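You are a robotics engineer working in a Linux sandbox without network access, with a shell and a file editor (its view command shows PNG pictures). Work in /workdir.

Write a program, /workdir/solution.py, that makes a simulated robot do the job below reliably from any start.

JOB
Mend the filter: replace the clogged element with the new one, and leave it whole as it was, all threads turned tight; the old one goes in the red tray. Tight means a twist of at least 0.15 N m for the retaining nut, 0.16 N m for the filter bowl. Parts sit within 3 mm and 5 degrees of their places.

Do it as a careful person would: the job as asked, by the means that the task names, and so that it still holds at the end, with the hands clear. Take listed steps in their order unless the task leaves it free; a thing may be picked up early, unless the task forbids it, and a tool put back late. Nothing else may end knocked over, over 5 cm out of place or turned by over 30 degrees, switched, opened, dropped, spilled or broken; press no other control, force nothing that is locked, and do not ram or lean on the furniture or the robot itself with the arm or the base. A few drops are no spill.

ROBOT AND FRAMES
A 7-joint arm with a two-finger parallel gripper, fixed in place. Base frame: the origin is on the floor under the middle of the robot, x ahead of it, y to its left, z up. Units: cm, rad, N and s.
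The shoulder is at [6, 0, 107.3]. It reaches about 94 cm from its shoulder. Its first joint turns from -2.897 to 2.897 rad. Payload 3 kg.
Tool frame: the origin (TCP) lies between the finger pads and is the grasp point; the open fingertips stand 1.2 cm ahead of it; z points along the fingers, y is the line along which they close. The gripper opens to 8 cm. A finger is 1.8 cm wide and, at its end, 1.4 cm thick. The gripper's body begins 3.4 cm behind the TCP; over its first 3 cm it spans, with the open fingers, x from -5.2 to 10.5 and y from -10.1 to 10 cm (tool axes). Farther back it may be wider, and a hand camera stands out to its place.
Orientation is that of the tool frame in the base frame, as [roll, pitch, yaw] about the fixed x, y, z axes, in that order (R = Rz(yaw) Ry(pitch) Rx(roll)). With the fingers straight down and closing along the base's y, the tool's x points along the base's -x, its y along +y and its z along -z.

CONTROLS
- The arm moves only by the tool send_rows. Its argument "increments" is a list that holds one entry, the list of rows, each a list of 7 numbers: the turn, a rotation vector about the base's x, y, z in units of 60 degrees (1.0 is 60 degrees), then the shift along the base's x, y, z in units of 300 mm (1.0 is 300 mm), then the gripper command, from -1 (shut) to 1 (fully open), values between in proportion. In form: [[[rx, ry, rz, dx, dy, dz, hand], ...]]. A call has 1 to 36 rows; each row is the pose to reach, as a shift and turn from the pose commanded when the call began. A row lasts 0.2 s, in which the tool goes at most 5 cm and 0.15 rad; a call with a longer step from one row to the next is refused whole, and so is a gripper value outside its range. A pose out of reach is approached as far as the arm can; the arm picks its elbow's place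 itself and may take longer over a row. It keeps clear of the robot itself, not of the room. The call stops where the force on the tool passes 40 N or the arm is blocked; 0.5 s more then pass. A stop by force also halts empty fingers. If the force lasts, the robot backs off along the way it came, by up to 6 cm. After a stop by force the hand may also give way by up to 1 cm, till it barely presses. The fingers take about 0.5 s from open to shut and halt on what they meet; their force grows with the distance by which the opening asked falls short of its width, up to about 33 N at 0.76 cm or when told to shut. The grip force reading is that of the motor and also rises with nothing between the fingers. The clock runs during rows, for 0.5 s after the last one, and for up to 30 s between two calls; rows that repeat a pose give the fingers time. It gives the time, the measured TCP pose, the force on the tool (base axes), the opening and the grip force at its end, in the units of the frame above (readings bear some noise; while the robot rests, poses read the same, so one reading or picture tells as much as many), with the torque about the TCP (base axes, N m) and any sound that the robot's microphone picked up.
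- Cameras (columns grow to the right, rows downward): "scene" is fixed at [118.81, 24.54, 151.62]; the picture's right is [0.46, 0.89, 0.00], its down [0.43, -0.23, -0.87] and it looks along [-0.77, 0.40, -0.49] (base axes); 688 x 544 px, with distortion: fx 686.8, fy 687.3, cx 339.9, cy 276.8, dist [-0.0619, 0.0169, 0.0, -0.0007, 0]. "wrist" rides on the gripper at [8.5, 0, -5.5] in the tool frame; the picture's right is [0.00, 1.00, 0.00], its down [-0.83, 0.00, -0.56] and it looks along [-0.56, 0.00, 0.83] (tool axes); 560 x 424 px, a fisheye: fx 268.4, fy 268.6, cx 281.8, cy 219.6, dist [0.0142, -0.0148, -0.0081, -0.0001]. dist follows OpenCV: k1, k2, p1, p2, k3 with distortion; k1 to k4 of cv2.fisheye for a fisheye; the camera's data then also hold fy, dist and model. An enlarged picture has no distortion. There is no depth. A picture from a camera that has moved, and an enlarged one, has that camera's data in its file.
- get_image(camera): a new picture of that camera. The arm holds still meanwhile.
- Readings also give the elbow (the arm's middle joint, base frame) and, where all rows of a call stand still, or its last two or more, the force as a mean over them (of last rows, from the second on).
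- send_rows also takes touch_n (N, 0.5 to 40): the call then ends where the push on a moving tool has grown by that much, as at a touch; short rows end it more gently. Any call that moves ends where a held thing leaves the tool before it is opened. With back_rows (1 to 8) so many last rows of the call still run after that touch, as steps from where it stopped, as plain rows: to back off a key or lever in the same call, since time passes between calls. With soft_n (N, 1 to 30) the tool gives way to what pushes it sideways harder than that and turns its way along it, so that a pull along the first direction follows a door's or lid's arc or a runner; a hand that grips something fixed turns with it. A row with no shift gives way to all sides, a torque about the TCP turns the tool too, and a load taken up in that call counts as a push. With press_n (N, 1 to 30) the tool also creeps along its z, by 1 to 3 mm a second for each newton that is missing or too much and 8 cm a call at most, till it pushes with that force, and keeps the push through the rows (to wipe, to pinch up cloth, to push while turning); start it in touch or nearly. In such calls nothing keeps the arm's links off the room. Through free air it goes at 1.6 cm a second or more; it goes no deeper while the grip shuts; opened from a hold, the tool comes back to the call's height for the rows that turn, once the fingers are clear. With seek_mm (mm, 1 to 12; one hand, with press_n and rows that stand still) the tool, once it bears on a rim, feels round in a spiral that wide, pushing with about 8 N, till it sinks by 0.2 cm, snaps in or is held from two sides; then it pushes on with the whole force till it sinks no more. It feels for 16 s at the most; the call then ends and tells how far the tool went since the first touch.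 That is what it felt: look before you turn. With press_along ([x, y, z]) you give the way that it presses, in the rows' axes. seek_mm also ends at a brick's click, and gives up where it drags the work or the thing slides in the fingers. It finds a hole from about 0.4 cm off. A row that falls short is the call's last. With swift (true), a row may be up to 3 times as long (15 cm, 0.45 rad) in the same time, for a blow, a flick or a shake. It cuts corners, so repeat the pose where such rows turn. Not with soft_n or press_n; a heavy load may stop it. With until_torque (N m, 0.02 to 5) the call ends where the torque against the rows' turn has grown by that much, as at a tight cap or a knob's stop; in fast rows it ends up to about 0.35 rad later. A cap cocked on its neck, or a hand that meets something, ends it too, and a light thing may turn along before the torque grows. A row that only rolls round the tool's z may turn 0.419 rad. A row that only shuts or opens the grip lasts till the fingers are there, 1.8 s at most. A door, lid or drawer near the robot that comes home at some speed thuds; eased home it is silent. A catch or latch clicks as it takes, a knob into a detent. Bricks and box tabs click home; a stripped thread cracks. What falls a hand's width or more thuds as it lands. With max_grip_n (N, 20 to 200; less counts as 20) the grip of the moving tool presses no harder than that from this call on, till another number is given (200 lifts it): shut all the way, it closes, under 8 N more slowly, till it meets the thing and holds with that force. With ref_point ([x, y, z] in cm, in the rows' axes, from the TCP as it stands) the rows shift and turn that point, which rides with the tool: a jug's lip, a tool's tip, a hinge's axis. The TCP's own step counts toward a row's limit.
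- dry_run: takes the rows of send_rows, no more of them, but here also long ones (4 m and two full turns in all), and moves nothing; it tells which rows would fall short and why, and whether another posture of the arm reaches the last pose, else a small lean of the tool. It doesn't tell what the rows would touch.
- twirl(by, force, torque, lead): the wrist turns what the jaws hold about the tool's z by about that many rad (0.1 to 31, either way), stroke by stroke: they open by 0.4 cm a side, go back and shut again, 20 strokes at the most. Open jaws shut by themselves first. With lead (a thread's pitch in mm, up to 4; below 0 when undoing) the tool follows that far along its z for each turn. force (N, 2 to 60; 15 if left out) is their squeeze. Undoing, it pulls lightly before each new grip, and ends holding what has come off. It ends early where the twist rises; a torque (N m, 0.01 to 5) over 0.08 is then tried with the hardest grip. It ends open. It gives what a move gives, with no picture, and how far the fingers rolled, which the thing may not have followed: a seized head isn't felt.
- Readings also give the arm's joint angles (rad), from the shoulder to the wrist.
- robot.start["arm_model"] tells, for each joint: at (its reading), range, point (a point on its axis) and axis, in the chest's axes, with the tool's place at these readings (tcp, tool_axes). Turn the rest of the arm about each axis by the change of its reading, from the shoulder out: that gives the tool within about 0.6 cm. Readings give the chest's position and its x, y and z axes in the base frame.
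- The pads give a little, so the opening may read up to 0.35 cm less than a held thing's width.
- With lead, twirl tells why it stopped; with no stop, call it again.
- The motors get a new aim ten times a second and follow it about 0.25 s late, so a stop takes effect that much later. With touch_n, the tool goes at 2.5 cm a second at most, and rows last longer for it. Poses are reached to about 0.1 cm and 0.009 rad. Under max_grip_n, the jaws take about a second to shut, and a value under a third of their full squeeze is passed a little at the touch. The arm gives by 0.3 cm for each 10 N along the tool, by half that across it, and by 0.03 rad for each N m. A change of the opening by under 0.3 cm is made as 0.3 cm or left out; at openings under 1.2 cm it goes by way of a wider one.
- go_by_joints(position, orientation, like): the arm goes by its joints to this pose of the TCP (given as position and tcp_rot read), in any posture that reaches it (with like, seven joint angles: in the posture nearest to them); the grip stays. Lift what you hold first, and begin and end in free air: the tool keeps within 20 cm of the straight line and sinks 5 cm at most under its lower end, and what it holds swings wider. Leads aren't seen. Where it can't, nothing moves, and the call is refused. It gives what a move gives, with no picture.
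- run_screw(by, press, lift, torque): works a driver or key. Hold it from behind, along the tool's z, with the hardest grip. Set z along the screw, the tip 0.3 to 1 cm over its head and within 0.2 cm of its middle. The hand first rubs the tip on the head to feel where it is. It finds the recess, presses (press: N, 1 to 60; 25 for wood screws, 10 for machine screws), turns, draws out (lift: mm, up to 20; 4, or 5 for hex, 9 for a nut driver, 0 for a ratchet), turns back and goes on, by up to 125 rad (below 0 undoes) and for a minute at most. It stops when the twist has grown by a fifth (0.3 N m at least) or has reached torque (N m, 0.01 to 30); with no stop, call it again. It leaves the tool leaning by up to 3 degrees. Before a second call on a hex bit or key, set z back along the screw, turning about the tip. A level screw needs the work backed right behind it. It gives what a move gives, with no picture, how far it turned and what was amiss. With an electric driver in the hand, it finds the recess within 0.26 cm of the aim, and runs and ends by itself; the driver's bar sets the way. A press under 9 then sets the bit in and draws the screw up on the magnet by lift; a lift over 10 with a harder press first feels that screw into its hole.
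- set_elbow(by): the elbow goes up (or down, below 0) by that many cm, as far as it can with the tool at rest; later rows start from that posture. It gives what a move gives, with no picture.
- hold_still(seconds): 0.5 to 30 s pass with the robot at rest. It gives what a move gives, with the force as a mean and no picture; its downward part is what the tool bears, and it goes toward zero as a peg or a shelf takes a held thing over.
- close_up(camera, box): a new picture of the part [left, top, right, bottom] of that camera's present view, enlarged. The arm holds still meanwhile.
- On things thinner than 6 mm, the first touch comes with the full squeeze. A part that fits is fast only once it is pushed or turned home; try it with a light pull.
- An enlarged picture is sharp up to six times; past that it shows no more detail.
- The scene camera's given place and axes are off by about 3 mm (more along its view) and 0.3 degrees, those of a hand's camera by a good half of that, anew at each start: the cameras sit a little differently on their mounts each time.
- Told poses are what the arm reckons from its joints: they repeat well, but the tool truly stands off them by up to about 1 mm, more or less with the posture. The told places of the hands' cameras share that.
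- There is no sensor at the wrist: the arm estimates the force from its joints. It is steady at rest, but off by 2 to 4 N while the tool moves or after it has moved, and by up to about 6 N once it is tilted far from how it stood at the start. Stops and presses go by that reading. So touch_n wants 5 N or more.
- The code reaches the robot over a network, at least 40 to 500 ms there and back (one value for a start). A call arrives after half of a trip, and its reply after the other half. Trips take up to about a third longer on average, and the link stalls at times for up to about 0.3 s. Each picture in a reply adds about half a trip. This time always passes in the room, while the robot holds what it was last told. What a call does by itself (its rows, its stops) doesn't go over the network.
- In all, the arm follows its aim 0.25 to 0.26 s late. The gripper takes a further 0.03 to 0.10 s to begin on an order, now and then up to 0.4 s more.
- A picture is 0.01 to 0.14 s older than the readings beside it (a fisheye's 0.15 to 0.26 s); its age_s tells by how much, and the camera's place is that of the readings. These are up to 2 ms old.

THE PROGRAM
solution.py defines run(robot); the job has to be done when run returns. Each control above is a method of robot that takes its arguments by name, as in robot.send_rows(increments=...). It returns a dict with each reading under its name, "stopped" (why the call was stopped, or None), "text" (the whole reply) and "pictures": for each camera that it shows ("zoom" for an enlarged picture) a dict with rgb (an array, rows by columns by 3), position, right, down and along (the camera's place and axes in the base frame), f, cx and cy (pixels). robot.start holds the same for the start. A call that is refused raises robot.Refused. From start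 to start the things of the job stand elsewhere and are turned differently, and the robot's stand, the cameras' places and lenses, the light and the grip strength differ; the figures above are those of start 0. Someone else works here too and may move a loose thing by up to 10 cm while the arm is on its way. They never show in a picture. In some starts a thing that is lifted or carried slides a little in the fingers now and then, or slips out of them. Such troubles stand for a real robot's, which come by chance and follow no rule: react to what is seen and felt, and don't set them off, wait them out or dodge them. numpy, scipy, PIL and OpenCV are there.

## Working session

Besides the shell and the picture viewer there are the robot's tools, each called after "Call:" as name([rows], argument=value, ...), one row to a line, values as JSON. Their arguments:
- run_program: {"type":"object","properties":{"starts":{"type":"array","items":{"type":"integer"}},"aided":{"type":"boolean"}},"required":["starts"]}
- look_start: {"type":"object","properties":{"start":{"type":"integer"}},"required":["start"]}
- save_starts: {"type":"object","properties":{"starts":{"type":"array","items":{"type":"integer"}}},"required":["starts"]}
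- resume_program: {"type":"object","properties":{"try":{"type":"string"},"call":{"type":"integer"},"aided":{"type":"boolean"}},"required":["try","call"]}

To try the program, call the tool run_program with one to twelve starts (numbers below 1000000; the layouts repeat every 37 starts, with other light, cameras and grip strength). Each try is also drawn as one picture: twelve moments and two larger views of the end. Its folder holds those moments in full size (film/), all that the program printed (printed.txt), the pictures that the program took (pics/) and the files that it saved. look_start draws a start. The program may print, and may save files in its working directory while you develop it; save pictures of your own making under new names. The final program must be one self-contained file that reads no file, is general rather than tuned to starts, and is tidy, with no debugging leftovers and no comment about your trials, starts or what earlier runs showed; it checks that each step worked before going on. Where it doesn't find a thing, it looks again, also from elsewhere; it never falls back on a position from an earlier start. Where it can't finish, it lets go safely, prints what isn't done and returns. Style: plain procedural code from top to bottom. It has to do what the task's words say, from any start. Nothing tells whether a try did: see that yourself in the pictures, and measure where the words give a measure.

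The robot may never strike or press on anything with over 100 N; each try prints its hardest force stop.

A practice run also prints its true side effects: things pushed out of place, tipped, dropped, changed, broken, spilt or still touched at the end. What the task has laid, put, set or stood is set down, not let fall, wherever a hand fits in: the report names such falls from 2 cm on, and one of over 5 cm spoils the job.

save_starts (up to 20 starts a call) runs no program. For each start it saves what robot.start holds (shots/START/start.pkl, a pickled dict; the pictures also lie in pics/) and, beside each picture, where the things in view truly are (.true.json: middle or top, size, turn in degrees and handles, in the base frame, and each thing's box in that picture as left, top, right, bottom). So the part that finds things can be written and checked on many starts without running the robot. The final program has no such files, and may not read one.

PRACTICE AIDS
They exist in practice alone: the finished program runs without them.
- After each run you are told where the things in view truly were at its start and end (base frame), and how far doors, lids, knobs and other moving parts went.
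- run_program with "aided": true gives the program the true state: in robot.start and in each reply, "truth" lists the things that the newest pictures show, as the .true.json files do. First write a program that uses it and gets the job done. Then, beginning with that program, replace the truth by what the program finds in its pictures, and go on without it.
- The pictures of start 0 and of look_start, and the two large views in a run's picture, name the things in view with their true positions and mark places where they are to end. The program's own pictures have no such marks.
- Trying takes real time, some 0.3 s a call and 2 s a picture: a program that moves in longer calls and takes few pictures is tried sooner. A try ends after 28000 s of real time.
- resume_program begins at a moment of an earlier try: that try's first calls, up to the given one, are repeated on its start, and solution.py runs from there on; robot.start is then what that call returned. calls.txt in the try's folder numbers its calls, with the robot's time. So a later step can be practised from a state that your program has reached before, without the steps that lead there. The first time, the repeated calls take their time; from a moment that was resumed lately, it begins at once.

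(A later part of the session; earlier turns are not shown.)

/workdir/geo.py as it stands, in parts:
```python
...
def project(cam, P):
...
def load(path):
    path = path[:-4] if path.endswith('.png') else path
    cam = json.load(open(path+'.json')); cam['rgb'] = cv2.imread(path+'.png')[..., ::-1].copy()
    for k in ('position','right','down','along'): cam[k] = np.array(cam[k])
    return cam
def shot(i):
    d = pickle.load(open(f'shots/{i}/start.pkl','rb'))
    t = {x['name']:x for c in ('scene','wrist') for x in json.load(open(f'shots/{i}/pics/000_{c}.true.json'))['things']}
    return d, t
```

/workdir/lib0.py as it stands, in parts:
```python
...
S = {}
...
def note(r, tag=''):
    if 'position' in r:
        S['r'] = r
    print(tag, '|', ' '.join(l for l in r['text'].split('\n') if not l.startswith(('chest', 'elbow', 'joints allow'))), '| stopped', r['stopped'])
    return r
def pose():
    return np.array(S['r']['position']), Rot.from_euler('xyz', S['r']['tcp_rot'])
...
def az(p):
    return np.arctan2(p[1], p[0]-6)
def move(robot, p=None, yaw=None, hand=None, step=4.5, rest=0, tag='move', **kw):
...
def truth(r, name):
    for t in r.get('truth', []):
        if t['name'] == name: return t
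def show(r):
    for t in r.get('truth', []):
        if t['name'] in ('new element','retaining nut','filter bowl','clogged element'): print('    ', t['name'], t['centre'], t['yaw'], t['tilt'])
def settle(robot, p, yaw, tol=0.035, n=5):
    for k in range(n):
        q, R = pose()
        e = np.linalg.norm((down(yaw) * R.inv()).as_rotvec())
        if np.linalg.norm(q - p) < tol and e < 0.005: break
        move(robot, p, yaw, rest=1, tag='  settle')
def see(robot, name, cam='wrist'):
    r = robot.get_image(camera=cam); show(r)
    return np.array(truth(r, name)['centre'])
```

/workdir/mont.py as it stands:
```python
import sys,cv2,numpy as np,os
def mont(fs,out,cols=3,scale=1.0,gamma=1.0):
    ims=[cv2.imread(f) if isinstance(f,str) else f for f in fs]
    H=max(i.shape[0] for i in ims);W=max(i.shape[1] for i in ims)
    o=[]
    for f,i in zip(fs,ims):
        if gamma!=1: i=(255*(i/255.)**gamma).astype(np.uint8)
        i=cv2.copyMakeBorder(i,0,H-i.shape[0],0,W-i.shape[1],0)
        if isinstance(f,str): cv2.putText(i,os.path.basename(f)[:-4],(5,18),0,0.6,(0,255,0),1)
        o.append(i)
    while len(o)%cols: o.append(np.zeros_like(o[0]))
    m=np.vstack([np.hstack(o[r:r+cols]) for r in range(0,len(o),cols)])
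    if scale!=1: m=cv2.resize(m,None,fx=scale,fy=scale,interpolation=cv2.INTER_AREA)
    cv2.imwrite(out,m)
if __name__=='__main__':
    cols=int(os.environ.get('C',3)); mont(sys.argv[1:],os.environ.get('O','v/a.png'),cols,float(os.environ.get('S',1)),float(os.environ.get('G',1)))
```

```bash
cd /workdir; python3 -c "
from geo import *
s=set()
for i in range(37):
    d,t=shot(i); 
    if i in (1,2,3,5,6,7,16,20,27,31,36): print(i,d['position'],d['joint angles'])
print([ (shot(i)[0]['pictures']['wrist']['rgb'].shape[:2],shot(i)[0]['pictures']['wrist']['f']) for i in range(8)])
"
python3 - <<'EOF'
s=open('/workdir/lib0.py').read()
s=s.replace("S = {}\n","S = {}\nLOG = open('log.txt', 'w')\ndef print(*a):\n    LOG.write(' '.join(str(x) for x in a) + '\\n'); LOG.flush()\n")
s=s.replace("'joints allow'))), '| stopped', r['stopped'])","'joints allow', 'joint angles'))).replace('position','p').replace('tcp_rot','r').replace('time_s','t').replace('; the commanded pose now lies on the row\\'s line, as far along as the tool got',''), 'q7', r['joint angles'][6])")
open('/workdir/lib0.py','w').write(s)
EOF
cat > body.py <<'EOF'
def roll(robot, by, hand, **kw):
    n = int(np.ceil(abs(by) / 0.4))
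    rows = [[0, 0, -by * k / n / (np.pi / 3), 0, 0, 0, hand] for k in range(1, n + 1)]
    return note(robot.send_rows(increments=[rows], **kw), 'roll')
def strokes(robot, total, opened, lead):
    while total > 0.01:
        q7 = S['r']['joint angles'][6]
        roll(robot, 1.5 - q7, opened)
        move(robot, hand=-1, rest=1)
        by = min(total, 4.4); total -= by
        roll(robot, -by, -1)
        note(robot.send_rows(increments=[[[0,0,0,0,0,0,opened],[0,0,0,0,0,by/6.283*lead/300,opened]]]), 'open'); S['hand'] = opened
def undo(robot, lead):
    for k in range(6):
        r = note(robot.twirl(by=-30, force=30, lead=-lead), 'twirl')
        if r['stopped']: break
    show(robot.get_image(camera='scene'))
    assert 'come off' in r['stopped']
    S['hand'] = -1
def put(robot, xy, z, yaw, travel):
    move(robot, [*xy, travel], yaw, step=2)
    move(robot, [*xy, z + 0.8], yaw, step=2)
    move(robot, [*xy, z - 1], step=0.3, touch_n=6)
    move(robot, hand=(S['r']['opening'] + 2) / 4 - 1, rest=1)
    move(robot, [*xy, 92], step=3)
    show(robot.get_image(camera='wrist'))
def take(robot, name, z, yaw, hand, up):
    for k in range(3):
        e = see(robot, name)[:2]
        move(robot, [*e, 92], yaw, hand=hand)
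        move(robot, [*e, z + 4], yaw, step=2.5)
        e = see(robot, name)[:2]
        move(robot, [*e, z + 4], yaw, step=2.5)
        move(robot, [*e, z], yaw, step=1.5, rest=1)
        move(robot, hand=-1, rest=1)
        r = move(robot, [*e, up], step=1.5, rest=1)
        if r['opening'] > 2: return
        move(robot, [*e, 92], yaw, hand=hand)
    raise RuntimeError
def screw(robot, c, z, lead, hand):
    yaw = az(c) + np.pi + 2.8
    move(robot, [*c, S['r']['position'][2]], yaw, step=2)
    move(robot, [*c, z + 1], yaw, step=1.5, rest=1)
    settle(robot, [*c, z + 1], yaw, 0.06, 2)
    show(robot.get_image(camera='wrist'))
    move(robot, [*c, z - 1], step=0.2, touch_n=5)
    show(robot.get_image(camera='wrist'))
    note(robot.send_rows(increments=[[[0,0,0,0,0,0,-1]]*5], press_n=5), 'press')
    for k in range(4):
        roll(robot, 1.1, -1, press_n=5)
    show(robot.get_image(camera='wrist'))
    note(robot.send_rows(increments=[[[0,0,0,0,0,0.2/30,-1]]*3]), 'pull')
    note(robot.send_rows(increments=[[[0,0,0,0,0,0.2/30,-1]]*3]), 'pull')
    note(robot.send_rows(increments=[[[0,0,0,0,0,-0.25/30,-1]]*3]), 'back')
    for k in range(5):
        r = note(robot.twirl(by=30, force=30, lead=lead, torque=0.25), 'twirl')
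        show(robot.get_image(camera='wrist'))
        if r['stopped']: break
    S['hand'] = hand
    move(robot, rest=1)
def run(robot):
    S['r'] = robot.start; S['hand'] = 1
    b = truth(robot.start, 'filter bowl'); c = np.array(b['centre'])[:2]
    e = np.array(truth(robot.start, 'new element')['centre'])[:2]
    yaw = az(c) + np.pi
    note(robot.go_by_joints(position=[*c, 106], orientation=[np.pi, 0, yaw], like=[az(c), 0.6, 0, 1.3, 0, 1.2, 0]))
    move(robot, [*c, 87.6], yaw, step=2.5, hand=0.4, rest=1)
    strokes(robot, 15, 0.3, 2)
    show(robot.get_image(camera='wrist'))
    undo(robot, 2)
    p, R = pose()
    r = move(robot, p + [0,0,7.5], step=1.5); assert not r['stopped']
    pb = c + [15, 5]; pn = c + [-3, -11]; yaw = -np.pi/2
    put(robot, pb, 84.5, yaw, 96.5)
    move(robot, [*c, 92], step=3)
    move(robot, [*c, 84.0], yaw, step=2.5, hand=0.3, rest=1)
    strokes(robot, 33, 0.2, 1)
    show(robot.get_image(camera='wrist'))
    undo(robot, 1)
    p, R = pose()
    r = move(robot, p + [0,0,2], step=1); assert not r['stopped']
    put(robot, pn, 75.5, yaw, 87)
    take(robot, 'clogged element', 81.3, yaw, 0.5, 89)
    t = np.array(truth(robot.get_image(camera='wrist'), 'red tray')['top'][:2])
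    put(robot, t, 78.5, np.pi, 89)
    move(robot, [*c, 92], yaw, step=3)
    robot.get_image(camera='wrist')
    robot.close_up(camera='wrist', box=[200,110,360,270])
    take(robot, 'new element', 78.2, yaw, 0.7, 89.5)
    move(robot, [*c, 89.5], yaw, step=2, rest=1)
    show(robot.get_image(camera='wrist'))
    move(robot, [*c, 83], yaw, step=0.5, touch_n=6)
    move(robot, [*c, 80.5], yaw, step=0.3, touch_n=8)
    show(robot.get_image(camera='wrist'))
    move(robot, hand=0.5, rest=1)
    move(robot, [*c, 92], step=3)
    take(robot, 'retaining nut', 75.6, yaw, 0.4, 87)
    screw(robot, c, 85.0, 1, 0.3)
    move(robot, [*c, 92], step=3)
    move(robot, [*c, 92], yaw, step=3)
    take(robot, 'filter bowl', 84.4, yaw, 0.4, 96)
    screw(robot, c, 88.4, 2, 0.4)
    move(robot, [*c, 97], step=3)
    show(robot.get_image(camera='wrist'))
EOF
cat lib0.py body.py > solution.py
```

```text
1 [-6.05, 48.09, 116.19] [0.794, -0.353, 0.897, 2.056, 0.283, 1.319, 1.588]
2 [-17.16, 45.37, 106.91] [1.906, -0.112, 0.133, 2.203, 0.017, 1.049, 2.028]
3 [-11.73, 47.08, 111.43] [1.143, -0.225, 0.737, 2.14, 0.164, 1.173, 1.805]
5 [44.99, -15.98, 109.32] [-0.286, -0.403, -0.094, 2.431, -0.042, 1.112, -0.356]
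6 [-17.27, 36.95, 116.65] [0.995, -0.693, 0.883, 2.196, 0.52, 1.452, 1.679]
7 [-16.82, 45.54, 116.4] [1.925, -0.168, 0.103, 2.018, 0.017, 1.288, 2.021]
16 [37.02, -13.44, 116.53] [-0.29, -0.71, -0.091, 2.475, -0.063, 1.375, -0.347]
20 [16.74, 39.44, 112.54] [1.292, -0.463, 0.012, 2.398, 0.005, 1.206, 1.3]
27 [-20.01, 35.83, 111.91] [0.976, -0.742, 0.995, 2.278, 0.616, 1.372, 1.684]
31 [54.28, -0.18, 111.39] [0.007, -0.225, -0.009, 2.21, -0.002, 1.157, -0.002]
36 [-13.83, 37.24, 116.73] [0.969, -0.726, 0.836, 2.238, 0.518, 1.459, 1.595]
[((424, 560), 268.4), ((424, 560), 268.4), ((424, 560), 268.4), ((424, 560), 268.4), ((424, 560), 268.4), ((424, 560), 268.4), ((424, 560), 268.4), ((424, 560), 268.4)]
```

Call:
run_program(starts=[3,36], aided=true)

```text
start 3: the program ran to its end; ended at 569 s after 170 calls; force stops 1, the hardest at 40 N; side effects: none; picture: runs/011_start3/film.png
truly, at the start (base frame, cm): new element middle [40.7, 58.5, 76.6], turned -15.0 degrees; retaining nut middle [24.7, 68.0, 83.3], turned 0.0 degrees; filter bowl middle [24.7, 68.0, 82.7], turned 0.0 degrees; clogged element middle [24.7, 68.0, 79.8], turned 0.0 degrees; red tray top [9.7, 70.0, 74.4], turned 180.0 degrees; lens clip middle [-11.5, 57.0, 74.9], turned 0.0 degrees; lens clip middle [-5.5, 57.0, 74.9], turned 0.0 degrees; long scan lens middle [-6.5, 64.5, 75.3], turned 0.0 degrees; polygon mirror middle [-9.5, 72.0, 74.6], turned 0.0 degrees
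truly, at the end (base frame, cm): new element middle [24.7, 68.0, 79.8], turned -22.0 degrees; retaining nut middle [24.7, 68.0, 83.3], turned -20.0 degrees; filter bowl middle [24.7, 68.0, 82.7], turned 97.0 degrees; clogged element middle [9.6, 70.0, 77.0], turned -90.0 degrees; red tray top [9.7, 70.0, 74.4], turned 180.0 degrees; waste tray middle [9.7, 70.0, 75.7], turned 0.0 degrees; clamp ring middle [-1.0, 72.0, 74.4], turned 180.0 degrees; rotor nut middle [-1.0, 80.0, 74.8], turned 0.0 degrees; air supply lever middle [56.2, 79.0, 81.7], turned to 0.0 degrees (shut 0.0, open 90.0); long scan lens middle [-6.5, 64.5, 75.3], turned 0.0 degrees; lens clip middle [-5.5, 57.0, 74.9], turned 0.0 degrees; leaflet middle [14.0, 104.0, 87.3], turned -2.0 degrees; hose plug middle [58.3, 69.2, 74.7], turned -88.0 degrees; polygon mirror middle [-9.5, 72.0, 74.6], turned 0.0 degrees; hose plug middle [58.3, 61.4, 74.7], turned -88.0 degrees; beam sensor middle [-9.5, 80.0, 75.5], turned 0.0 degrees
truly, parts that move: air supply lever turns from 0 (shut) to 90 (open) degrees: 0 at the start, 0 to 0 on the way, 0 at the end

start 36: the program crashed; ended at 0 s after 1 calls; force stops 0; side effects: none; picture: runs/011_start36/film.png
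truly, at the start (base frame, cm): new element middle [33.4, 61.0, 76.6], turned 52.0 degrees; retaining nut middle [19.7, 68.0, 83.3], turned 0.0 degrees; filter bowl middle [19.7, 68.0, 82.7], turned 0.0 degrees; clogged element middle [19.7, 68.0, 79.8], turned 0.0 degrees; red tray top [4.7, 70.0, 74.4], turned 180.0 degrees
truly, at the end (base frame, cm): new element middle [33.4, 61.0, 76.6], turned 52.0 degrees; retaining nut middle [19.7, 68.0, 83.3], turned 0.0 degrees; filter bowl middle [19.7, 68.0, 82.7], turned 0.0 degrees; clogged element middle [19.7, 68.0, 79.8], turned 0.0 degrees; red tray top [4.7, 70.0, 74.4], turned 180.0 degrees
Traceback (most recent call last):
  File "solution.py", line 124, in run
    note(robot.go_by_joints(position=[*c, 106], orientation=[np.pi, 0, yaw], like=[az(c), 0.6, 0, 1.3, 0, 1.2, 0]))
         ~~~~~~~~~~~~~~~~~~^^^^^^^^^^^^^^^^^^^^^^^^^^^^^^^^^^^^^^^^^^^^^^^^^^^^^^^^^^^^^^^^^^^^^^^^^^^^^^^^^^^^^^^
Refused: it found no way there; nothing moved
```

```bash
cd /workdir; ls runs/011_start3; wc -l runs/011_*/log.txt
```

```text
calls.txt
film
film.png
log.txt
pics
printed.txt
solution.py
  251 runs/011_start3/log.txt
    0 runs/011_start36/log.txt
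  251 total
```

```bash
cd /workdir; sed -E 's/mean force: \[[^]]*\]//; s/finger_force/ff/; s/ft_torque/T/; s/opening/o/; s/force: /F/; s/the force on the tool changed by as much as was asked/TOUCH/' runs/011_start3/log.txt > /tmp/l.txt; grep -nE "twirl|press|pull|back|stop" /tmp/l.txt | cut -c1-330; echo; sed -n 1,22p /tmp/l.txt | cut -c1-150
```

```text
23:twirl | t: 61.3 p: [24.63, 68.02, 88.79] r: [3.141, 0.002, 1.852] F[-1.0, 0.3, -2.5] T: [-0.11, -0.13, -0.05] o: 3.3 ff: 29.6 fingers rolled: -6.283 strokes: 3 stopped: it has come off its thread and is still held q7 -3.353
34:move | t: 83.1 p: [39.71, 73.09, 84.49] r: [-3.141, -0.003, -1.569] F[-2.4, -1.4, 0.4] T: [0.2, -0.3, 0.15] o: 3.3 ff: 29.6 stopped in row 3: TOUCH q7 -0.393
49:roll | t: 103.5 p: [24.71, 67.99, 84.26] r: [3.136, 0.002, -0.648] F[-1.3, 0.6, 0.5] T: [0.13, -0.13, -0.06] o: 2.51 ff: 29.9 stops so far: 1, the hardest at 40 N stopped in row 8: the force on the tool passed its limit at 40 N (the readings are from after the stop); the commanded pose is now the measured one q7 -0.979
50:open | t: 104.9 p: [24.73, 68.0, 84.37] r: [3.138, 0.002, -0.649] F[-0.6, 0.2, -0.5] T: [0.03, -0.14, -0.11] o: 4.79 ff: 0.0 stops so far: 1, the hardest at 40 N q7 -0.977
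51:roll | t: 107.0 p: [24.76, 68.04, 84.38] r: [-3.142, 0.0, -3.136] F[-0.5, -0.6, -1.8] T: [0.06, -0.14, 0.07] o: 4.79 ff: 0.0 stops so far: 1, the hardest at 40 N q7 1.286
52:move | t: 108.4 p: [24.76, 67.99, 84.35] r: [3.14, -0.003, -3.129] F[-0.3, -0.6, -1.1] T: [0.09, -0.05, 0.09] o: 2.51 ff: 30.3 stops so far: 1, the hardest at 40 N q7 1.278
53:roll | t: 111.3 p: [24.74, 67.97, 84.42] r: [3.138, 0.0, 1.279] F[-0.1, -2.1, 2.0] T: [0.14, -0.08, 0.1] o: 2.51 ff: 29.4 stops so far: 1, the hardest at 40 N q7 -2.745
54:open | t: 112.7 p: [24.73, 67.97, 84.4] r: [3.138, 0.0, 1.276] F[-1.7, 0.6, -1.2] T: [0.02, -0.21, 0.04] o: 4.82 ff: 0.0 stops so far: 1, the hardest at 40 N q7 -2.744
55:roll | t: 115.6 p: [24.77, 68.01, 84.43] r: [3.138, 0.0, -2.978] F[-0.7, 0.0, -0.1] T: [0.05, 0.02, 0.04] o: 4.82 ff: 0.0 stops so far: 1, the hardest at 40 N q7 1.15
56:move | t: 116.8 p: [24.79, 68.01, 84.39] r: [3.14, 0.0, -2.97] F[-0.2, -1.4, 0.5] T: [0.14, 0.08, 0.08] o: 2.51 ff: 29.8 stops so far: 1, the hardest at 40 N q7 1.145
57:roll | t: 119.7 p: [24.74, 67.95, 84.47] r: [-3.141, 0.002, 1.436] F[-3.3, -5.1, 2.1] T: [-0.02, -0.18, -0.09] o: 2.51 ff: 29.4 stops so far: 1, the hardest at 40 N q7 -2.894
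58:open | t: 121.5 p: [24.68, 68.01, 84.45] r: [3.142, 0.002, 1.431] F[-0.3, 0.3, 1.1] T: [0.06, -0.2, -0.16] o: 4.82 ff: 0.1 stops so far: 1, the hardest at 40 N q7 -2.889
59:roll | t: 124.4 p: [24.77, 68.04, 84.49] r: [-3.138, 0.0, -2.969] F[-0.4, -1.2, -0.2] T: [0.26, -0.16, -0.15] o: 4.82 ff: 0.0 stops so far: 1, the hardest at 40 N q7 1.145
60:move | t: 126.1 p: [24.73, 68.01, 84.44] r: [3.14, -0.002, -2.96] F[-0.3, -1.1, -0.4] T: [0.28, -0.18, -0.14] o: 2.48 ff: 29.7 stops so far: 1, the hardest at 40 N q7 1.136
61:roll | t: 129.1 p: [24.74, 67.99, 84.5] r: [3.138, -0.001, 1.44] F[-1.1, -0.3, -0.6] T: [0.1, -0.26, -0.14] o: 2.48 ff: 30.3 stops so far: 1, the hardest at 40 N q7 -2.89
62:open | t: 130.5 p: [24.74, 67.99, 84.5] r: [3.138, -0.002, 1.444] F[-1.1, 0.2, -0.6] T: [0.08, -0.27, -0.11] o: 4.79 ff: 0.1 stops so far: 1, the hardest at 40 N q7 -2.892
63:roll | t: 133.4 p: [24.8, 67.98, 84.5] r: [3.138, -0.005, -2.956] F[-1.8, 1.4, -0.3] T: [-0.05, -0.26, 0.09] o: 4.79 ff: 0.1 stops so far: 1, the hardest at 40 N q7 1.133
64:move | t: 134.6 p: [24.75, 67.99, 84.51] r: [3.141, 0.0, -2.948] F[-0.8, -1.1, -0.7] T: [0.19, -0.09, 0.03] o: 2.54 ff: 29.9 stops so far: 1, the hardest at 40 N q7 1.131
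65:roll | t: 137.5 p: [24.74, 67.97, 84.56] r: [3.14, 0.004, 1.448] F[-2.2, -0.3, 1.1] T: [0.09, -0.21, -0.04] o: 2.54 ff: 30.3 stops so far: 1, the hardest at 40 N q7 -2.901
66:open | t: 138.9 p: [24.74, 67.97, 84.57] r: [3.14, 0.004, 1.447] F[-1.7, 0.1, 1.1] T: [0.1, -0.2, -0.06] o: 4.82 ff: 0.0 stops so far: 1, the hardest at 40 N q7 -2.899
67:roll | t: 141.8 p: [24.76, 68.04, 84.56] r: [-3.136, 0.003, -2.959] F[-0.8, -0.1, -0.4] T: [0.09, -0.24, 0.08] o: 4.82 ff: 0.1 stops so far: 1, the hardest at 40 N q7 1.147
68:move | t: 143.4 p: [24.73, 67.99, 84.6] r: [3.142, 0.0, -2.951] F[-0.8, 0.8, 0.3] T: [0.03, -0.25, 0.06] o: 2.48 ff: 30.3 stops so far: 1, the hardest at 40 N q7 1.134
69:roll | t: 146.4 p: [24.77, 67.98, 84.66] r: [3.138, -0.002, 1.452] F[-2.3, -1.0, 2.4] T: [-0.09, -0.32, -0.11] o: 2.48 ff: 29.9 stops so far: 1, the hardest at 40 N q7 -2.899
70:open | t: 147.8 p: [24.75, 67.97, 84.67] r: [3.138, -0.003, 1.449] F[-1.5, 0.6, 0.1] T: [-0.03, -0.18, -0.07] o: 4.79 ff: 0.0 stops so far: 1, the hardest at 40 N q7 -2.897
71:roll | t: 150.7 p: [24.69, 68.07, 84.65] r: [3.138, -0.003, -2.953] F[-2.2, 1.2, -0.5] T: [-0.06, -0.31, 0.04] o: 4.79 ff: 0.0 stops so far: 1, the hardest at 40 N q7 1.134
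72:move | t: 152.4 p: [24.73, 68.0, 84.66] r: [3.14, 0.003, -2.946] F[-0.9, 2.3, 0.5] T: [-0.21, -0.26, 0.04] o: 2.48 ff: 30.0 stops so far: 1, the hardest at 40 N q7 1.133
73:roll | t: 154.4 p: [24.73, 68.0, 84.7] r: [-3.141, 0.003, -0.747] F[-0.3, 1.4, -1.3] T: [0.12, -0.16, -0.12] o: 2.48 ff: 29.8 stops so far: 1, the hardest at 40 N q7 -0.862
74:open | t: 155.7 p: [24.73, 68.0, 84.69] r: [-3.141, 0.003, -0.747] F[-0.8, 0.3, -0.4] T: [0.14, -0.22, -0.09] o: 4.79 ff: 0.0 stops so far: 1, the hardest at 40 N q7 -0.86
79:twirl | t: 190.8 p: [24.73, 67.91, 85.34] r: [-3.141, 0.002, 1.869] F[-1.1, 0.6, -2.7] T: [0.03, -0.27, -0.18] o: 2.48 ff: 29.6 stops so far: 1, the hardest at 40 N fingers rolled: -8.901 strokes: 4 stopped: it has come off its thread and is still held q7 -3.292
84:move | t: 192.4 p: [24.69, 67.93, 87.38] r: [-3.141, 0.002, 1.869] F[0.8, -0.5, 0.5] T: [0.1, -0.03, -0.03] o: 2.48 ff: 29.9 stops so far: 1, the hardest at 40 N q7 -3.3
85:move | t: 197.2 p: [22.34, 59.15, 87.05] r: [-3.141, -0.002, -0.876] F[-1.1, -0.8, -0.9] T: [0.04, -0.1, -0.03] o: 2.48 ff: 29.9 stops so far: 1, the hardest at 40 N q7 -0.723
86:move | t: 199.0 p: [21.66, 57.03, 86.97] r: [3.14, 0.002, -1.571] F[-1.5, 1.9, -0.6] T: [-0.1, -0.23, -0.09] o: 2.48 ff: 30.9 stops so far: 1, the hardest at 40 N q7 -0.091
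87:move | t: 201.0 p: [21.79, 57.04, 76.33] r: [-3.141, 0.0, -1.578] F[-0.8, 0.4, -0.1] T: [-0.06, -0.15, 0.02] o: 2.48 ff: 29.6 stops so far: 1, the hardest at 40 N q7 -0.003
88:move | t: 202.6 p: [21.75, 57.01, 75.83] r: [-3.141, 0.0, -1.578] F[-1.0, 2.4, 0.5] T: [-0.26, -0.27, 0.0] o: 2.48 ff: 30.7 stops so far: 1, the hardest at 40 N stopped in row 4: TOUCH q7 0.0
89:move | t: 203.9 p: [21.76, 57.01, 75.83] r: [-3.141, 0.0, -1.578] F[-1.0, 2.7, -0.5] T: [-0.27, -0.28, 0.0] o: 4.46 ff: 0.0 stops so far: 1, the hardest at 40 N q7 -0.002
90:move | t: 206.0 p: [21.67, 56.91, 91.99] r: [3.14, 0.0, -1.578] F[-0.4, -0.4, -1.2] T: [0.08, -0.01, -0.09] o: 4.46 ff: 0.0 stops so far: 1, the hardest at 40 N q7 -0.119
99:move | t: 208.0 p: [24.68, 68.08, 91.92] r: [3.138, -0.004, -1.567] F[-1.4, -1.4, 1.4] T: [0.2, -0.41, 0.02] o: 5.97 ff: 0.1 stops so far: 1, the hardest at 40 N q7 -0.11
100:move | t: 209.3 p: [24.71, 67.95, 85.42] r: [-3.136, 0.005, -1.568] F[-0.6, 0.4, -0.1] T: [0.09, -0.15, 0.11] o: 5.97 ff: 0.1 stops so far: 1, the hardest at 40 N q7 -0.084
105:move | t: 210.6 p: [24.67, 67.98, 85.27] r: [3.14, -0.002, -1.578] F[-0.2, -0.4, 0.5] T: [0.08, -0.15, 0.08] o: 5.97 ff: 0.1 stops so far: 1, the hardest at 40 N q7 -0.08
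106:move | t: 212.1 p: [24.69, 68.08, 81.3] r: [3.14, 0.0, -1.567] F[-0.6, 0.3, -1.3] T: [0.1, -0.08, 0.0] o: 5.97 ff: 0.1 stops so far: 1, the hardest at 40 N q7 -0.079
107:move | t: 213.8 p: [24.7, 68.07, 81.28] r: [3.14, 0.0, -1.567] F[-0.5, 0.4, -1.5] T: [0.12, -0.1, -0.03] o: 3.96 ff: 29.9 stops so far: 1, the hardest at 40 N q7 -0.079
108:move | t: 215.9 p: [24.76, 67.98, 89.04] r: [3.14, 0.0, -1.567] F[-1.4, -0.8, -2.9] T: [0.14, -0.34, -0.04] o: 3.96 ff: 29.6 stops so far: 1, the hardest at 40 N q7 -0.101
109:move | t: 219.4 p: [9.72, 69.97, 88.97] r: [-3.14, 0.0, -3.137] F[-2.1, 0.9, -0.8] T: [-0.08, -0.3, -0.03] o: 3.96 ff: 29.9 stops so far: 1, the hardest at 40 N q7 1.576
110:move | t: 221.2 p: [9.6, 70.04, 79.28] r: [-3.14, 0.002, 3.14] F[-0.3, -0.3, -3.4] T: [0.21, -0.14, 0.05] o: 3.96 ff: 29.9 stops so far: 1, the hardest at 40 N q7 1.599
111:move | t: 222.9 p: [9.67, 70.0, 78.5] r: [-3.14, 0.002, 3.138] F[-1.8, 0.5, 0.9] T: [0.03, -0.3, 0.18] o: 3.96 ff: 30.3 stops so far: 1, the hardest at 40 N stopped in row 5: TOUCH q7 1.599
112:move | t: 224.0 p: [9.69, 69.98, 78.49] r: [3.136, -0.005, 3.14] F[-0.3, 0.4, -0.5] T: [0.03, -0.16, 0.12] o: 5.97 ff: 0.1 stops so far: 1, the hardest at 40 N q7 1.593
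113:move | t: 225.8 p: [9.66, 69.97, 91.94] r: [-3.138, 0.002, 3.138] F[0.4, 0.3, -1.9] T: [0.03, 0.02, 0.03] o: 5.97 ff: 0.0 stops so far: 1, the hardest at 40 N q7 1.583
118:move | t: 229.2 p: [24.71, 68.03, 92.04] r: [3.14, 0.0, -1.566] F[-2.9, -0.5, -1.8] T: [0.06, -0.53, 0.07] o: 5.97 ff: 0.1 stops so far: 1, the hardest at 40 N q7 -0.115
123:move | t: 232.1 p: [40.73, 58.51, 92.02] r: [-3.138, -0.004, -1.574] F[-2.7, 0.7, 0.1] T: [0.01, -0.45, -0.09] o: 6.77 ff: 0.1 stops so far: 1, the hardest at 40 N q7 -0.384
124:move | t: 233.6 p: [40.71, 58.53, 82.25] r: [-3.141, 0.002, -1.576] F[-0.5, 0.0, 1.8] T: [0.02, -0.16, 0.03] o: 6.77 ff: 0.1 stops so far: 1, the hardest at 40 N q7 -0.351
129:move | t: 235.3 p: [46.29, 62.61, 82.2] r: [3.138, 0.0, -1.567] F[-1.3, 1.3, 0.7] T: [-0.08, -0.32, -0.05] o: 6.77 ff: 0.0 stops so far: 1, the hardest at 40 N q7 -0.431
130:move | t: 236.8 p: [46.27, 62.57, 78.16] r: [3.14, 0.002, -1.567] F[-1.7, -0.6, 0.4] T: [0.12, -0.25, -0.07] o: 6.77 ff: 0.1 stops so far: 1, the hardest at 40 N q7 -0.428
131:move | t: 238.5 p: [46.36, 62.54, 78.19] r: [-3.136, -0.003, -1.568] F[-0.7, -0.1, 0.7] T: [0.1, -0.11, -0.1] o: 3.93 ff: 29.2 stops so far: 1, the hardest at 40 N q7 -0.424
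132:move | t: 241.0 p: [46.22, 62.62, 89.48] r: [3.14, 0.002, -1.567] F[-0.1, 0.9, -1.4] T: [0.09, -0.1, -0.03] o: 3.93 ff: 30.0 stops so far: 1, the hardest at 40 N q7 -0.442
133:move | t: 244.4 p: [24.77, 68.04, 89.5] r: [3.14, 0.002, -1.578] F[-0.4, 1.0, 0.2] T: [0.04, -0.16, -0.11] o: 3.93 ff: 30.1 stops so far: 1, the hardest at 40 N q7 -0.098
138:move | t: 248.2 p: [24.67, 67.95, 82.98] r: [-3.142, 0.002, -1.569] F[-0.8, 0.4, -0.6] T: [0.02, -0.18, 0.02] o: 3.93 ff: 29.8 stops so far: 1, the hardest at 40 N q7 -0.086
139:move | t: 250.8 p: [24.7, 68.0, 81.38] r: [-3.142, 0.0, -1.569] F[-1.2, -0.4, 0.5] T: [0.12, -0.23, 0.09] o: 3.93 ff: 29.7 stops so far: 1, the hardest at 40 N stopped in row 9: TOUCH q7 -0.08
144:move | t: 252.4 p: [24.7, 68.0, 81.38] r: [-3.142, 0.0, -1.569] F[-1.5, 0.3, -0.8] T: [0.12, -0.21, 0.1] o: 6.04 ff: 0.0 stops so far: 1, the hardest at 40 N q7 -0.08
145:move | t: 254.0 p: [24.71, 67.95, 91.93] r: [-3.142, 0.0, -1.569] F[-2.2, 1.0, -1.5] T: [-0.09, -0.39, -0.01] o: 6.04 ff: 0.1 stops so far: 1, the hardest at 40 N q7 -0.11
150:move | t: 255.9 p: [21.67, 57.03, 92.05] r: [-3.134, -0.004, -1.569] F[-0.9, 2.1, -0.4] T: [-0.1, -0.07, -0.05] o: 5.64 ff: 0.0 stops so far: 1, the hardest at 40 N q7 -0.117
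151:move | t: 257.6 p: [21.67, 56.98, 79.58] r: [3.141, 0.0, -1.567] F[-2.3, 0.5, 0.2] T: [0.01, -0.3, 0.02] o: 5.64 ff: 0.1 stops so far: 1, the hardest at 40 N q7 -0.023
156:move | t: 258.9 p: [21.77, 57.03, 79.58] r: [3.141, 0.002, -1.578] F[-1.4, 1.9, -1.3] T: [-0.17, -0.17, 0.04] o: 5.64 ff: 0.1 stops so far: 1, the hardest at 40 N q7 -0.016
157:move | t: 260.4 p: [21.64, 56.99, 75.62] r: [-3.141, -0.002, -1.569] F[-1.8, -0.3, -0.4] T: [0.02, -0.33, 0.22] o: 5.64 ff: 0.1 stops so far: 1, the hardest at 40 N q7 0.005
158:move | t: 262.1 p: [21.64, 56.99, 75.61] r: [-3.141, -0.002, -1.569] F[-1.9, -0.4, -0.3] T: [0.05, -0.36, 0.2] o: 2.97 ff: 30.1 stops so far: 1, the hardest at 40 N q7 0.005
159:move | t: 264.7 p: [21.72, 57.02, 87.05] r: [3.134, 0.004, -1.569] F[-1.3, 1.5, -1.0] T: [-0.08, -0.27, -0.03] o: 2.97 ff: 30.1 stops so far: 1, the hardest at 40 N q7 -0.086
160:move | t: 269.2 p: [24.67, 67.98, 87.02] r: [3.142, 0.0, 0.951] F[-2.4, -0.8, -2.3] T: [0.14, -0.39, -0.02] o: 2.97 ff: 30.0 stops so far: 1, the hardest at 40 N q7 -2.423
161:move | t: 270.3 p: [24.74, 68.03, 86.02] r: [-3.141, 0.0, 0.968] F[-0.5, -0.6, -1.4] T: [0.22, -0.17, 0.11] o: 2.97 ff: 29.9 stops so far: 1, the hardest at 40 N q7 -2.436
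162:  settle | t: 271.5 p: [24.74, 68.03, 86.02] r: [-3.141, 0.0, 0.96] F[-0.7, -0.7, -1.2] T: [0.21, -0.18, 0.13] o: 2.97 ff: 30.5 stops so far: 1, the hardest at 40 N q7 -2.428
167:move | t: 273.9 p: [24.7, 67.96, 85.07] r: [-3.141, 0.0, 0.96] F[-1.4, -0.3, -0.6] T: [0.18, -0.21, 0.15] o: 2.97 ff: 30.3 stops so far: 1, the hardest at 40 N stopped in row 7: TOUCH q7 -2.424
172:press | t: 276.0 p: [24.71, 67.99, 85.06] r: [-3.142, -0.003, 0.96] F[-0.5, 0.1, 4.3]  T: [0.16, -0.24, 0.17] o: 2.97 ff: 29.8 stops so far: 1, the hardest at 40 N q7 -2.423
173:roll | t: 277.5 p: [24.69, 67.99, 85.06] r: [-3.142, -0.005, -0.136] F[-1.4, -0.3, 6.3] T: [0.05, -0.25, 0.09] o: 2.97 ff: 30.4 stops so far: 1, the hardest at 40 N q7 -1.403
174:roll | t: 279.0 p: [24.69, 68.06, 85.07] r: [-3.136, 0.002, -1.234] F[0.7, -1.4, 7.0] T: [0.05, -0.17, 0.02] o: 2.97 ff: 30.4 stops so far: 1, the hardest at 40 N q7 -0.396
175:roll | t: 280.6 p: [24.69, 68.05, 85.07] r: [3.138, 0.002, -2.339] F[-1.4, 0.9, 3.2] T: [-0.02, -0.18, -0.02] o: 2.97 ff: 29.8 stops so far: 1, the hardest at 40 N q7 0.604
176:roll | t: 282.1 p: [24.67, 68.03, 85.07] r: [3.138, -0.001, 2.845] F[-3.3, 1.4, 5.1] T: [0.01, -0.47, -0.03] o: 2.97 ff: 30.1 stops so far: 1, the hardest at 40 N q7 1.602
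181:pull | t: 283.7 p: [24.71, 68.0, 85.06] r: [3.141, -0.001, 2.845] F[-3.3, 0.7, 3.0]  T: [0.02, -0.46, -0.03] o: 2.97 ff: 29.5 stops so far: 1, the hardest at 40 N q7 1.602
182:pull | t: 285.1 p: [24.71, 68.0, 85.18] r: [3.141, -0.002, 2.847] F[-2.2, 1.0, 0.1]  T: [0.0, -0.36, -0.03] o: 2.97 ff: 30.1 stops so far: 1, the hardest at 40 N q7 1.602
183:back | t: 286.4 p: [24.71, 68.0, 85.08] r: [3.141, -0.002, 2.847] F[-1.8, 1.2, 2.4]  T: [0.07, -0.38, -0.02] o: 2.97 ff: 30.0 stops so far: 1, the hardest at 40 N q7 1.602
184:twirl | t: 346.8 p: [24.75, 67.99, 84.85] r: [3.131, -0.012, 2.323] F[-0.4, -2.9, 0.9]  T: [0.35, -0.06, -0.05] o: 4.55 ff: 0.1 stops so far: 1, the hardest at 40 N fingers rolled: 16.232 strokes: 6 q7 2.072
189:twirl | t: 416.7 p: [24.75, 67.97, 84.62] r: [3.124, -0.003, 2.317] F[-2.2, 0.8, -0.2]  T: [-0.07, -0.39, 0.0] o: 3.86 ff: 0.1 stops so far: 1, the hardest at 40 N fingers rolled: 18.85 strokes: 7 q7 2.072
194:twirl | t: 459.3 p: [24.73, 68.02, 84.53] r: [-3.133, 0.005, -1.115] F[-2.2, -0.1, -0.4]  T: [0.15, -0.36, 0.05] o: 3.86 ff: 0.1 stops so far: 1, the hardest at 40 N fingers rolled: 6.353 strokes: 5 stopped: the twist at the wrist rose to the torque asked for q7 -0.49
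199:move | t: 460.8 p: [24.74, 68.02, 84.52] r: [-3.141, 0.004, -1.115] F[-2.4, -0.2, -0.5] T: [0.14, -0.35, 0.07] o: 5.15 ff: 0.0 stops so far: 1, the hardest at 40 N q7 -0.496
200:move | t: 462.2 p: [24.69, 67.92, 92.03] r: [-3.138, -0.005, -1.115] F[0.5, -0.6, -0.9] T: [0.06, -0.13, -0.11] o: 5.15 ff: 0.1 stops so far: 1, the hardest at 40 N q7 -0.518
201:move | t: 463.7 p: [24.66, 68.05, 92.01] r: [3.14, 0.004, -1.569] F[-2.2, 1.8, -1.1] T: [-0.02, -0.37, -0.01] o: 5.15 ff: 0.0 stops so far: 1, the hardest at 40 N q7 -0.101
206:move | t: 466.1 p: [39.74, 72.99, 91.96] r: [3.138, -0.004, -1.574] F[-1.1, 1.4, -1.7] T: [0.04, -0.16, -0.01] o: 5.54 ff: 0.1 stops so far: 1, the hardest at 40 N q7 -0.372
207:move | t: 467.3 p: [39.74, 73.22, 88.45] r: [-3.136, 0.003, -1.566] F[-1.3, -1.1, -0.1] T: [0.17, -0.32, -0.02] o: 5.54 ff: 0.1 stops so far: 1, the hardest at 40 N q7 -0.382
212:move | t: 468.6 p: [39.61, 73.11, 88.32] r: [3.139, -0.005, -1.575] F[-1.5, -1.3, -1.0] T: [0.26, -0.28, 0.02] o: 5.54 ff: 0.0 stops so far: 1, the hardest at 40 N q7 -0.375
213:move | t: 470.1 p: [39.71, 73.12, 84.47] r: [-3.138, 0.002, -1.566] F[1.0, -1.4, 0.3] T: [0.2, 0.0, 0.06] o: 5.54 ff: 0.1 stops so far: 1, the hardest at 40 N q7 -0.379
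214:move | t: 471.8 p: [39.76, 73.1, 84.57] r: [3.138, 0.002, -1.566] F[-0.8, 1.0, 2.8] T: [-0.06, -0.12, 0.03] o: 3.3 ff: 29.5 stops so far: 1, the hardest at 40 N q7 -0.386
215:move | t: 474.1 p: [39.54, 72.9, 95.19] r: [-3.138, 0.0, -1.566] F[0.6, 1.2, -0.3] T: [0.02, -0.01, 0.05] o: 3.3 ff: 30.3 out of reach, approached as far as the arm can: row 8 (row 8: the arm is stretched; short by 0.8 cm and 0.0 rad) stops so far: 1, the hardest at 40 N q7 -0.408
216:move | t: 478.6 p: [24.85, 67.98, 95.1] r: [3.14, 0.007, 0.952] F[0.3, -0.5, -1.6] T: [0.15, -0.09, 0.03] o: 3.3 ff: 30.2 stops so far: 1, the hardest at 40 N q7 -2.55
217:move | t: 480.4 p: [24.63, 67.99, 89.42] r: [3.138, -0.002, 0.971] F[-1.7, 0.0, -1.1] T: [0.15, -0.27, 0.01] o: 3.3 ff: 29.9 stops so far: 1, the hardest at 40 N q7 -2.534
218:  settle | t: 481.5 p: [24.66, 68.04, 89.38] r: [-3.14, -0.004, 0.957] F[-0.3, 0.4, -0.3] T: [0.13, -0.14, 0.07] o: 3.3 ff: 29.9 stops so far: 1, the hardest at 40 N q7 -2.522
219:  settle | t: 482.7 p: [24.72, 67.97, 89.48] r: [-3.14, -0.004, 0.957] F[-0.3, -0.3, -1.5] T: [0.18, -0.1, -0.01] o: 3.3 ff: 29.3 stops so far: 1, the hardest at 40 N q7 -2.524
224:move | t: 485.2 p: [24.75, 68.0, 88.34] r: [-3.138, 0.005, 0.965] F[-1.5, 0.2, 1.5] T: [0.12, -0.23, 0.2] o: 3.3 ff: 30.4 stops so far: 1, the hardest at 40 N stopped in row 7: TOUCH q7 -2.532
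229:press | t: 487.4 p: [24.75, 68.0, 88.34] r: [-3.138, 0.005, 0.965] F[-1.5, -0.1, 4.2]  T: [0.12, -0.24, 0.2] o: 3.3 ff: 29.7 stops so far: 1, the hardest at 40 N q7 -2.532
230:roll | t: 488.9 p: [24.76, 67.99, 88.31] r: [-3.138, 0.005, -0.145] F[-0.5, -2.8, 2.9] T: [0.06, -0.23, 0.09] o: 3.3 ff: 30.1 stops so far: 1, the hardest at 40 N q7 -1.506
231:roll | t: 490.4 p: [24.71, 67.97, 88.29] r: [-3.138, 0.005, -1.243] F[0.6, -1.8, 4.2] T: [-0.16, -0.05, 0.0] o: 3.3 ff: 30.3 stops so far: 1, the hardest at 40 N q7 -0.487
232:roll | t: 491.9 p: [24.7, 67.98, 88.25] r: [-3.138, 0.005, -2.344] F[-0.1, -3.8, 4.4] T: [0.18, -0.34, 0.08] o: 3.3 ff: 30.3 stops so far: 1, the hardest at 40 N q7 0.534
233:roll | t: 493.4 p: [24.71, 68.0, 88.23] r: [-3.138, 0.005, 2.841] F[-2.1, -0.5, 2.1] T: [0.19, -0.4, 0.04] o: 3.3 ff: 29.9 stops so far: 1, the hardest at 40 N q7 1.546
238:pull | t: 495.1 p: [24.71, 68.0, 88.23] r: [-3.138, 0.005, 2.841] F[-1.9, 0.9, -2.5]  T: [0.21, -0.41, -0.01] o: 3.3 ff: 29.6 stops so far: 1, the hardest at 40 N q7 1.546
239:pull | t: 496.5 p: [24.71, 68.0, 88.23] r: [-3.138, 0.005, 2.841] F[-2.0, 1.1, -8.2]  T: [0.23, -0.42, -0.01] o: 3.3 ff: 29.8 stops so far: 1, the hardest at 40 N q7 1.546
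240:back | t: 497.8 p: [24.71, 68.0, 88.23] r: [-3.138, 0.005, 2.841] F[-2.4, -0.5, -1.5]  T: [0.17, -0.41, 0.01] o: 3.3 ff: 29.6 stops so far: 1, the hardest at 40 N q7 1.546
241:twirl | t: 565.7 p: [24.75, 67.99, 87.81] r: [-3.133, -0.004, -1.218] F[-0.7, -0.9, -2.5]  T: [0.17, -0.18, 0.06] o: 5.08 ff: 0.0 stops so far: 1, the hardest at 40 N fingers rolled: 14.05 strokes: 7 stopped: the twist at the wrist rose to the torque asked for q7 -0.417
246:move | t: 567.2 p: [24.77, 67.99, 87.8] r: [3.14, 0.002, -1.218] F[-1.5, 1.1, -1.2] T: [-0.01, -0.23, 0.0] o: 5.58 ff: 0.1 stops so far: 1, the hardest at 40 N q7 -0.426
247:move | t: 568.8 p: [24.68, 67.97, 97.06] r: [3.14, 0.002, -1.22] F[-0.1, 0.5, -2.2] T: [-0.06, -0.15, -0.12] o: 5.58 ff: 0.1 stops so far: 1, the hardest at 40 N q7 -0.456

 | t: 3.3 p: [24.71, 67.98, 105.93] r: [3.141, -0.005, -1.839] F[-0.8, -1.7, -0.6] T: [0.24, -0.2, 0.03] o: 7.99 ff: 0.0 q7 -0.014
move | t: 5.8 p: [24.66, 68.02, 87.7] r: [-3.138, 0.002, -1.839] F[-0.3, 1.1, -0.9] T: [0.0, -0.08, -0.13] o: 5.61 ff: 0.0 q7 -0.017
roll | t: 7.4 p: [24.71, 68.05, 87.66] r: [3.14, 0.002, 2.917] F[-1.7, -0.6, 0.3] T: [0.07, -0.41, 0.04] o: 5.21 ff: 0.2 q7 1.375
move | t: 9.0 p: [24.67, 68.0, 87.71] r: [3.14, 0.002, 2.924] F[-1.3, 0.6, -0.2] T: [-0.05, -0.36, -0.01] o: 3.3 ff: 30.1 q7 1.372
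roll | t: 12.1 p: [24.76, 68.02, 87.84] r: [3.14, 0.0, 1.047] F[-0.5, 0.0, 1.3] T: [0.14, -0.64, -0.01] o: 3.3 ff: 30.1 q7 -2.658
open | t: 13.4 p: [24.68, 67.98, 87.85] r: [3.14, 0.0, 1.047] F[-2.5, 0.7, -1.8] T: [0.0, -0.48, -0.02] o: 5.18 ff: 0.0 q7 -2.658
roll | t: 16.3 p: [24.73, 67.98, 87.84] r: [-3.138, 0.003, -3.123] F[-0.5, 0.0, 0.1] T: [0.1, -0.16, -0.06] o: 5.18 ff: 0.0 q7 1.154
move | t: 18.0 p: [24.71, 67.99, 87.85] r: [-3.14, -0.002, -3.117] F[0.7, 0.5, -1.9] T: [0.03, -0.02, -0.06] o: 3.3 ff: 29.9 q7 1.147
roll | t: 20.9 p: [24.76, 68.04, 87.98] r: [3.141, -0.005, 1.293] F[2.9, 1.9, 2.6] T: [-0.11, 0.0, -0.05] o: 3.3 ff: 30.1 q7 -2.885
open | t: 22.8 p: [24.72, 68.05, 87.97] r: [-3.14, -0.004, 1.285] F[-0.9, 0.0, -0.9] T: [0.07, -0.1, -0.09] o: 5.21 ff: 0.0 q7 -2.876
roll | t: 25.9 p: [24.64, 68.06, 87.99] r: [3.136, -0.002, -3.092] F[-2.0, -0.1, -2.0] T: [0.0, -0.53, -0.07] o: 5.21 ff: 0.0 q7 1.145
move | t: 27.5 p: [24.68, 68.0, 87.96] r: [3.14, 0.0, -3.092] F[-2.5, 0.5, -0.8] T: [0.02, -0.4, -0.07] o: 3.3 ff: 29.7 q7 1.147
roll | t: 30.4 p: [24.75, 68.05, 88.09] r: [3.14, 0.0, 1.316] F[-1.1, 1.9, 1.3] T: [-0.02, -0.47, -0.03] o: 3.3 ff: 29.7 q7 -2.904
open | t: 31.6 p: [24.65, 68.04, 88.09] r: [3.14, 0.0, 1.307] F[-3.2, -1.2, 0.1] T: [0.14, -0.47, -0.04] o: 5.21 ff: 0.1 q7 -2.896
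roll | t: 34.7 p: [24.75, 68.02, 88.13] r: [-3.138, 0.001, -3.091] F[-0.2, 1.0, -1.6] T: [-0.01, -0.16, 0.02] o: 5.21 ff: 0.1 q7 1.141
move | t: 35.8 p: [24.77, 68.0, 88.14] r: [-3.138, 0.002, -3.087] F[0.2, -0.3, -1.5] T: [0.02, -0.11, -0.02] o: 3.3 ff: 30.1 q7 1.14
roll | t: 37.6 p: [24.74, 67.99, 88.2] r: [-3.138, 0.002, -1.284] F[-1.8, -1.3, 1.9] T: [0.07, -0.35, 0.0] o: 3.3 ff: 29.8 q7 -0.515
open | t: 38.9 p: [24.71, 67.98, 88.16] r: [-3.138, 0.002, -1.284] F[-1.3, 1.8, -1.6] T: [-0.12, -0.27, 0.02] o: 5.21 ff: 0.0 q7 -0.515
     new element [40.7, 58.5, 76.6] -15.0 0
     retaining nut [24.7, 68.0, 83.3] 0.0 0
     filter bowl [24.7, 68.0, 83.2] 141.0 0
     clogged element [24.7, 68.0, 79.8] 0.0 0
```

```bash
cd /workdir; sed -n '163,166p;168,171p;177,180p;185,188p;190,193p;220,223p;225,228p;234,237p' /tmp/l.txt | grep -E "nut|bowl" | tr '\n' ';' ; echo; ls runs/011_start3/pics | grep zoom.png; python3 - <<'EOF'
from geo import *
from mont import mont
def side(cam,c,z0,z1,half=4.5,res=0.02):
    v=np.array(c)-cam['position'][:2]; v/=np.linalg.norm(v); t=np.array([v[1],-v[0]])
    U,Z=np.meshgrid(np.arange(-half,half,res),np.arange(z1,z0,-res))
    uv=project(cam,np.stack([c[0]+t[0]*U,c[1]+t[1]*U,Z],-1)).astype(np.float32)
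    im=cv2.remap(cam['rgb'],uv[...,0],uv[...,1],cv2.INTER_CUBIC)[...,::-1].copy()
    im=(255*(im/255.)**0.6).astype(np.uint8)
    for z in range(int(z0)+1,int(z1)+1):
        y=int((z1-z)/res); cv2.line(im,(0,y),(25,y),(0,255,0)); cv2.putText(im,str(z),(25,y+4),0,0.4,(0,255,0))
    for u in range(-4,5): cv2.line(im,(int((u+half)/res),0),(int((u+half)/res),12),(0,255,0))
    return im
import glob
a=side(load('runs/003_start0/pics/005_zoom'),[34.7,68],73.5,89.5)
b=side(load('runs/007_start0/pics/043_zoom'),[34.7,68],73.5,89.5)
c=side(load('runs/009_start0/pics/072_zoom'),[34.7,68],73.5,89.5)
d=cv2.imread(glob.glob('runs/011_start3/pics/*zoom.png')[0])
mont([a,b,c,d],'v/a.png',4,0.8)
EOF
```

```text
     retaining nut [24.9, 68.3, 85.4] 93.0 2;     filter bowl [39.7, 73.1, 79.5] -55.0 0;     retaining nut [24.9, 68.3, 84.5] 93.0 2;     filter bowl [39.7, 73.1, 79.5] -55.0 0;     retaining nut [24.3, 68.1, 84.5] -159.0 2;     filter bowl [39.7, 73.1, 79.5] -55.0 0;     retaining nut [24.7, 68.0, 83.7] -3.0 0;     filter bowl [39.7, 73.1, 79.5] -55.0 0;     retaining nut [24.7, 68.0, 83.4] -2.0 0;     filter bowl [39.7, 73.1, 79.5] -55.0 0;     retaining nut [24.7, 68.0, 83.3] -20.0 0;     filter bowl [24.7, 68.0, 84.4] 89.0 0;     retaining nut [24.7, 68.0, 83.3] -20.0 0;     filter bowl [24.7, 68.0, 83.3] 90.0 0;     retaining nut [24.7, 68.0, 83.3] -20.0 0;     filter bowl [24.7, 68.0, 83.2] -163.0 0;
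118_zoom.png
```

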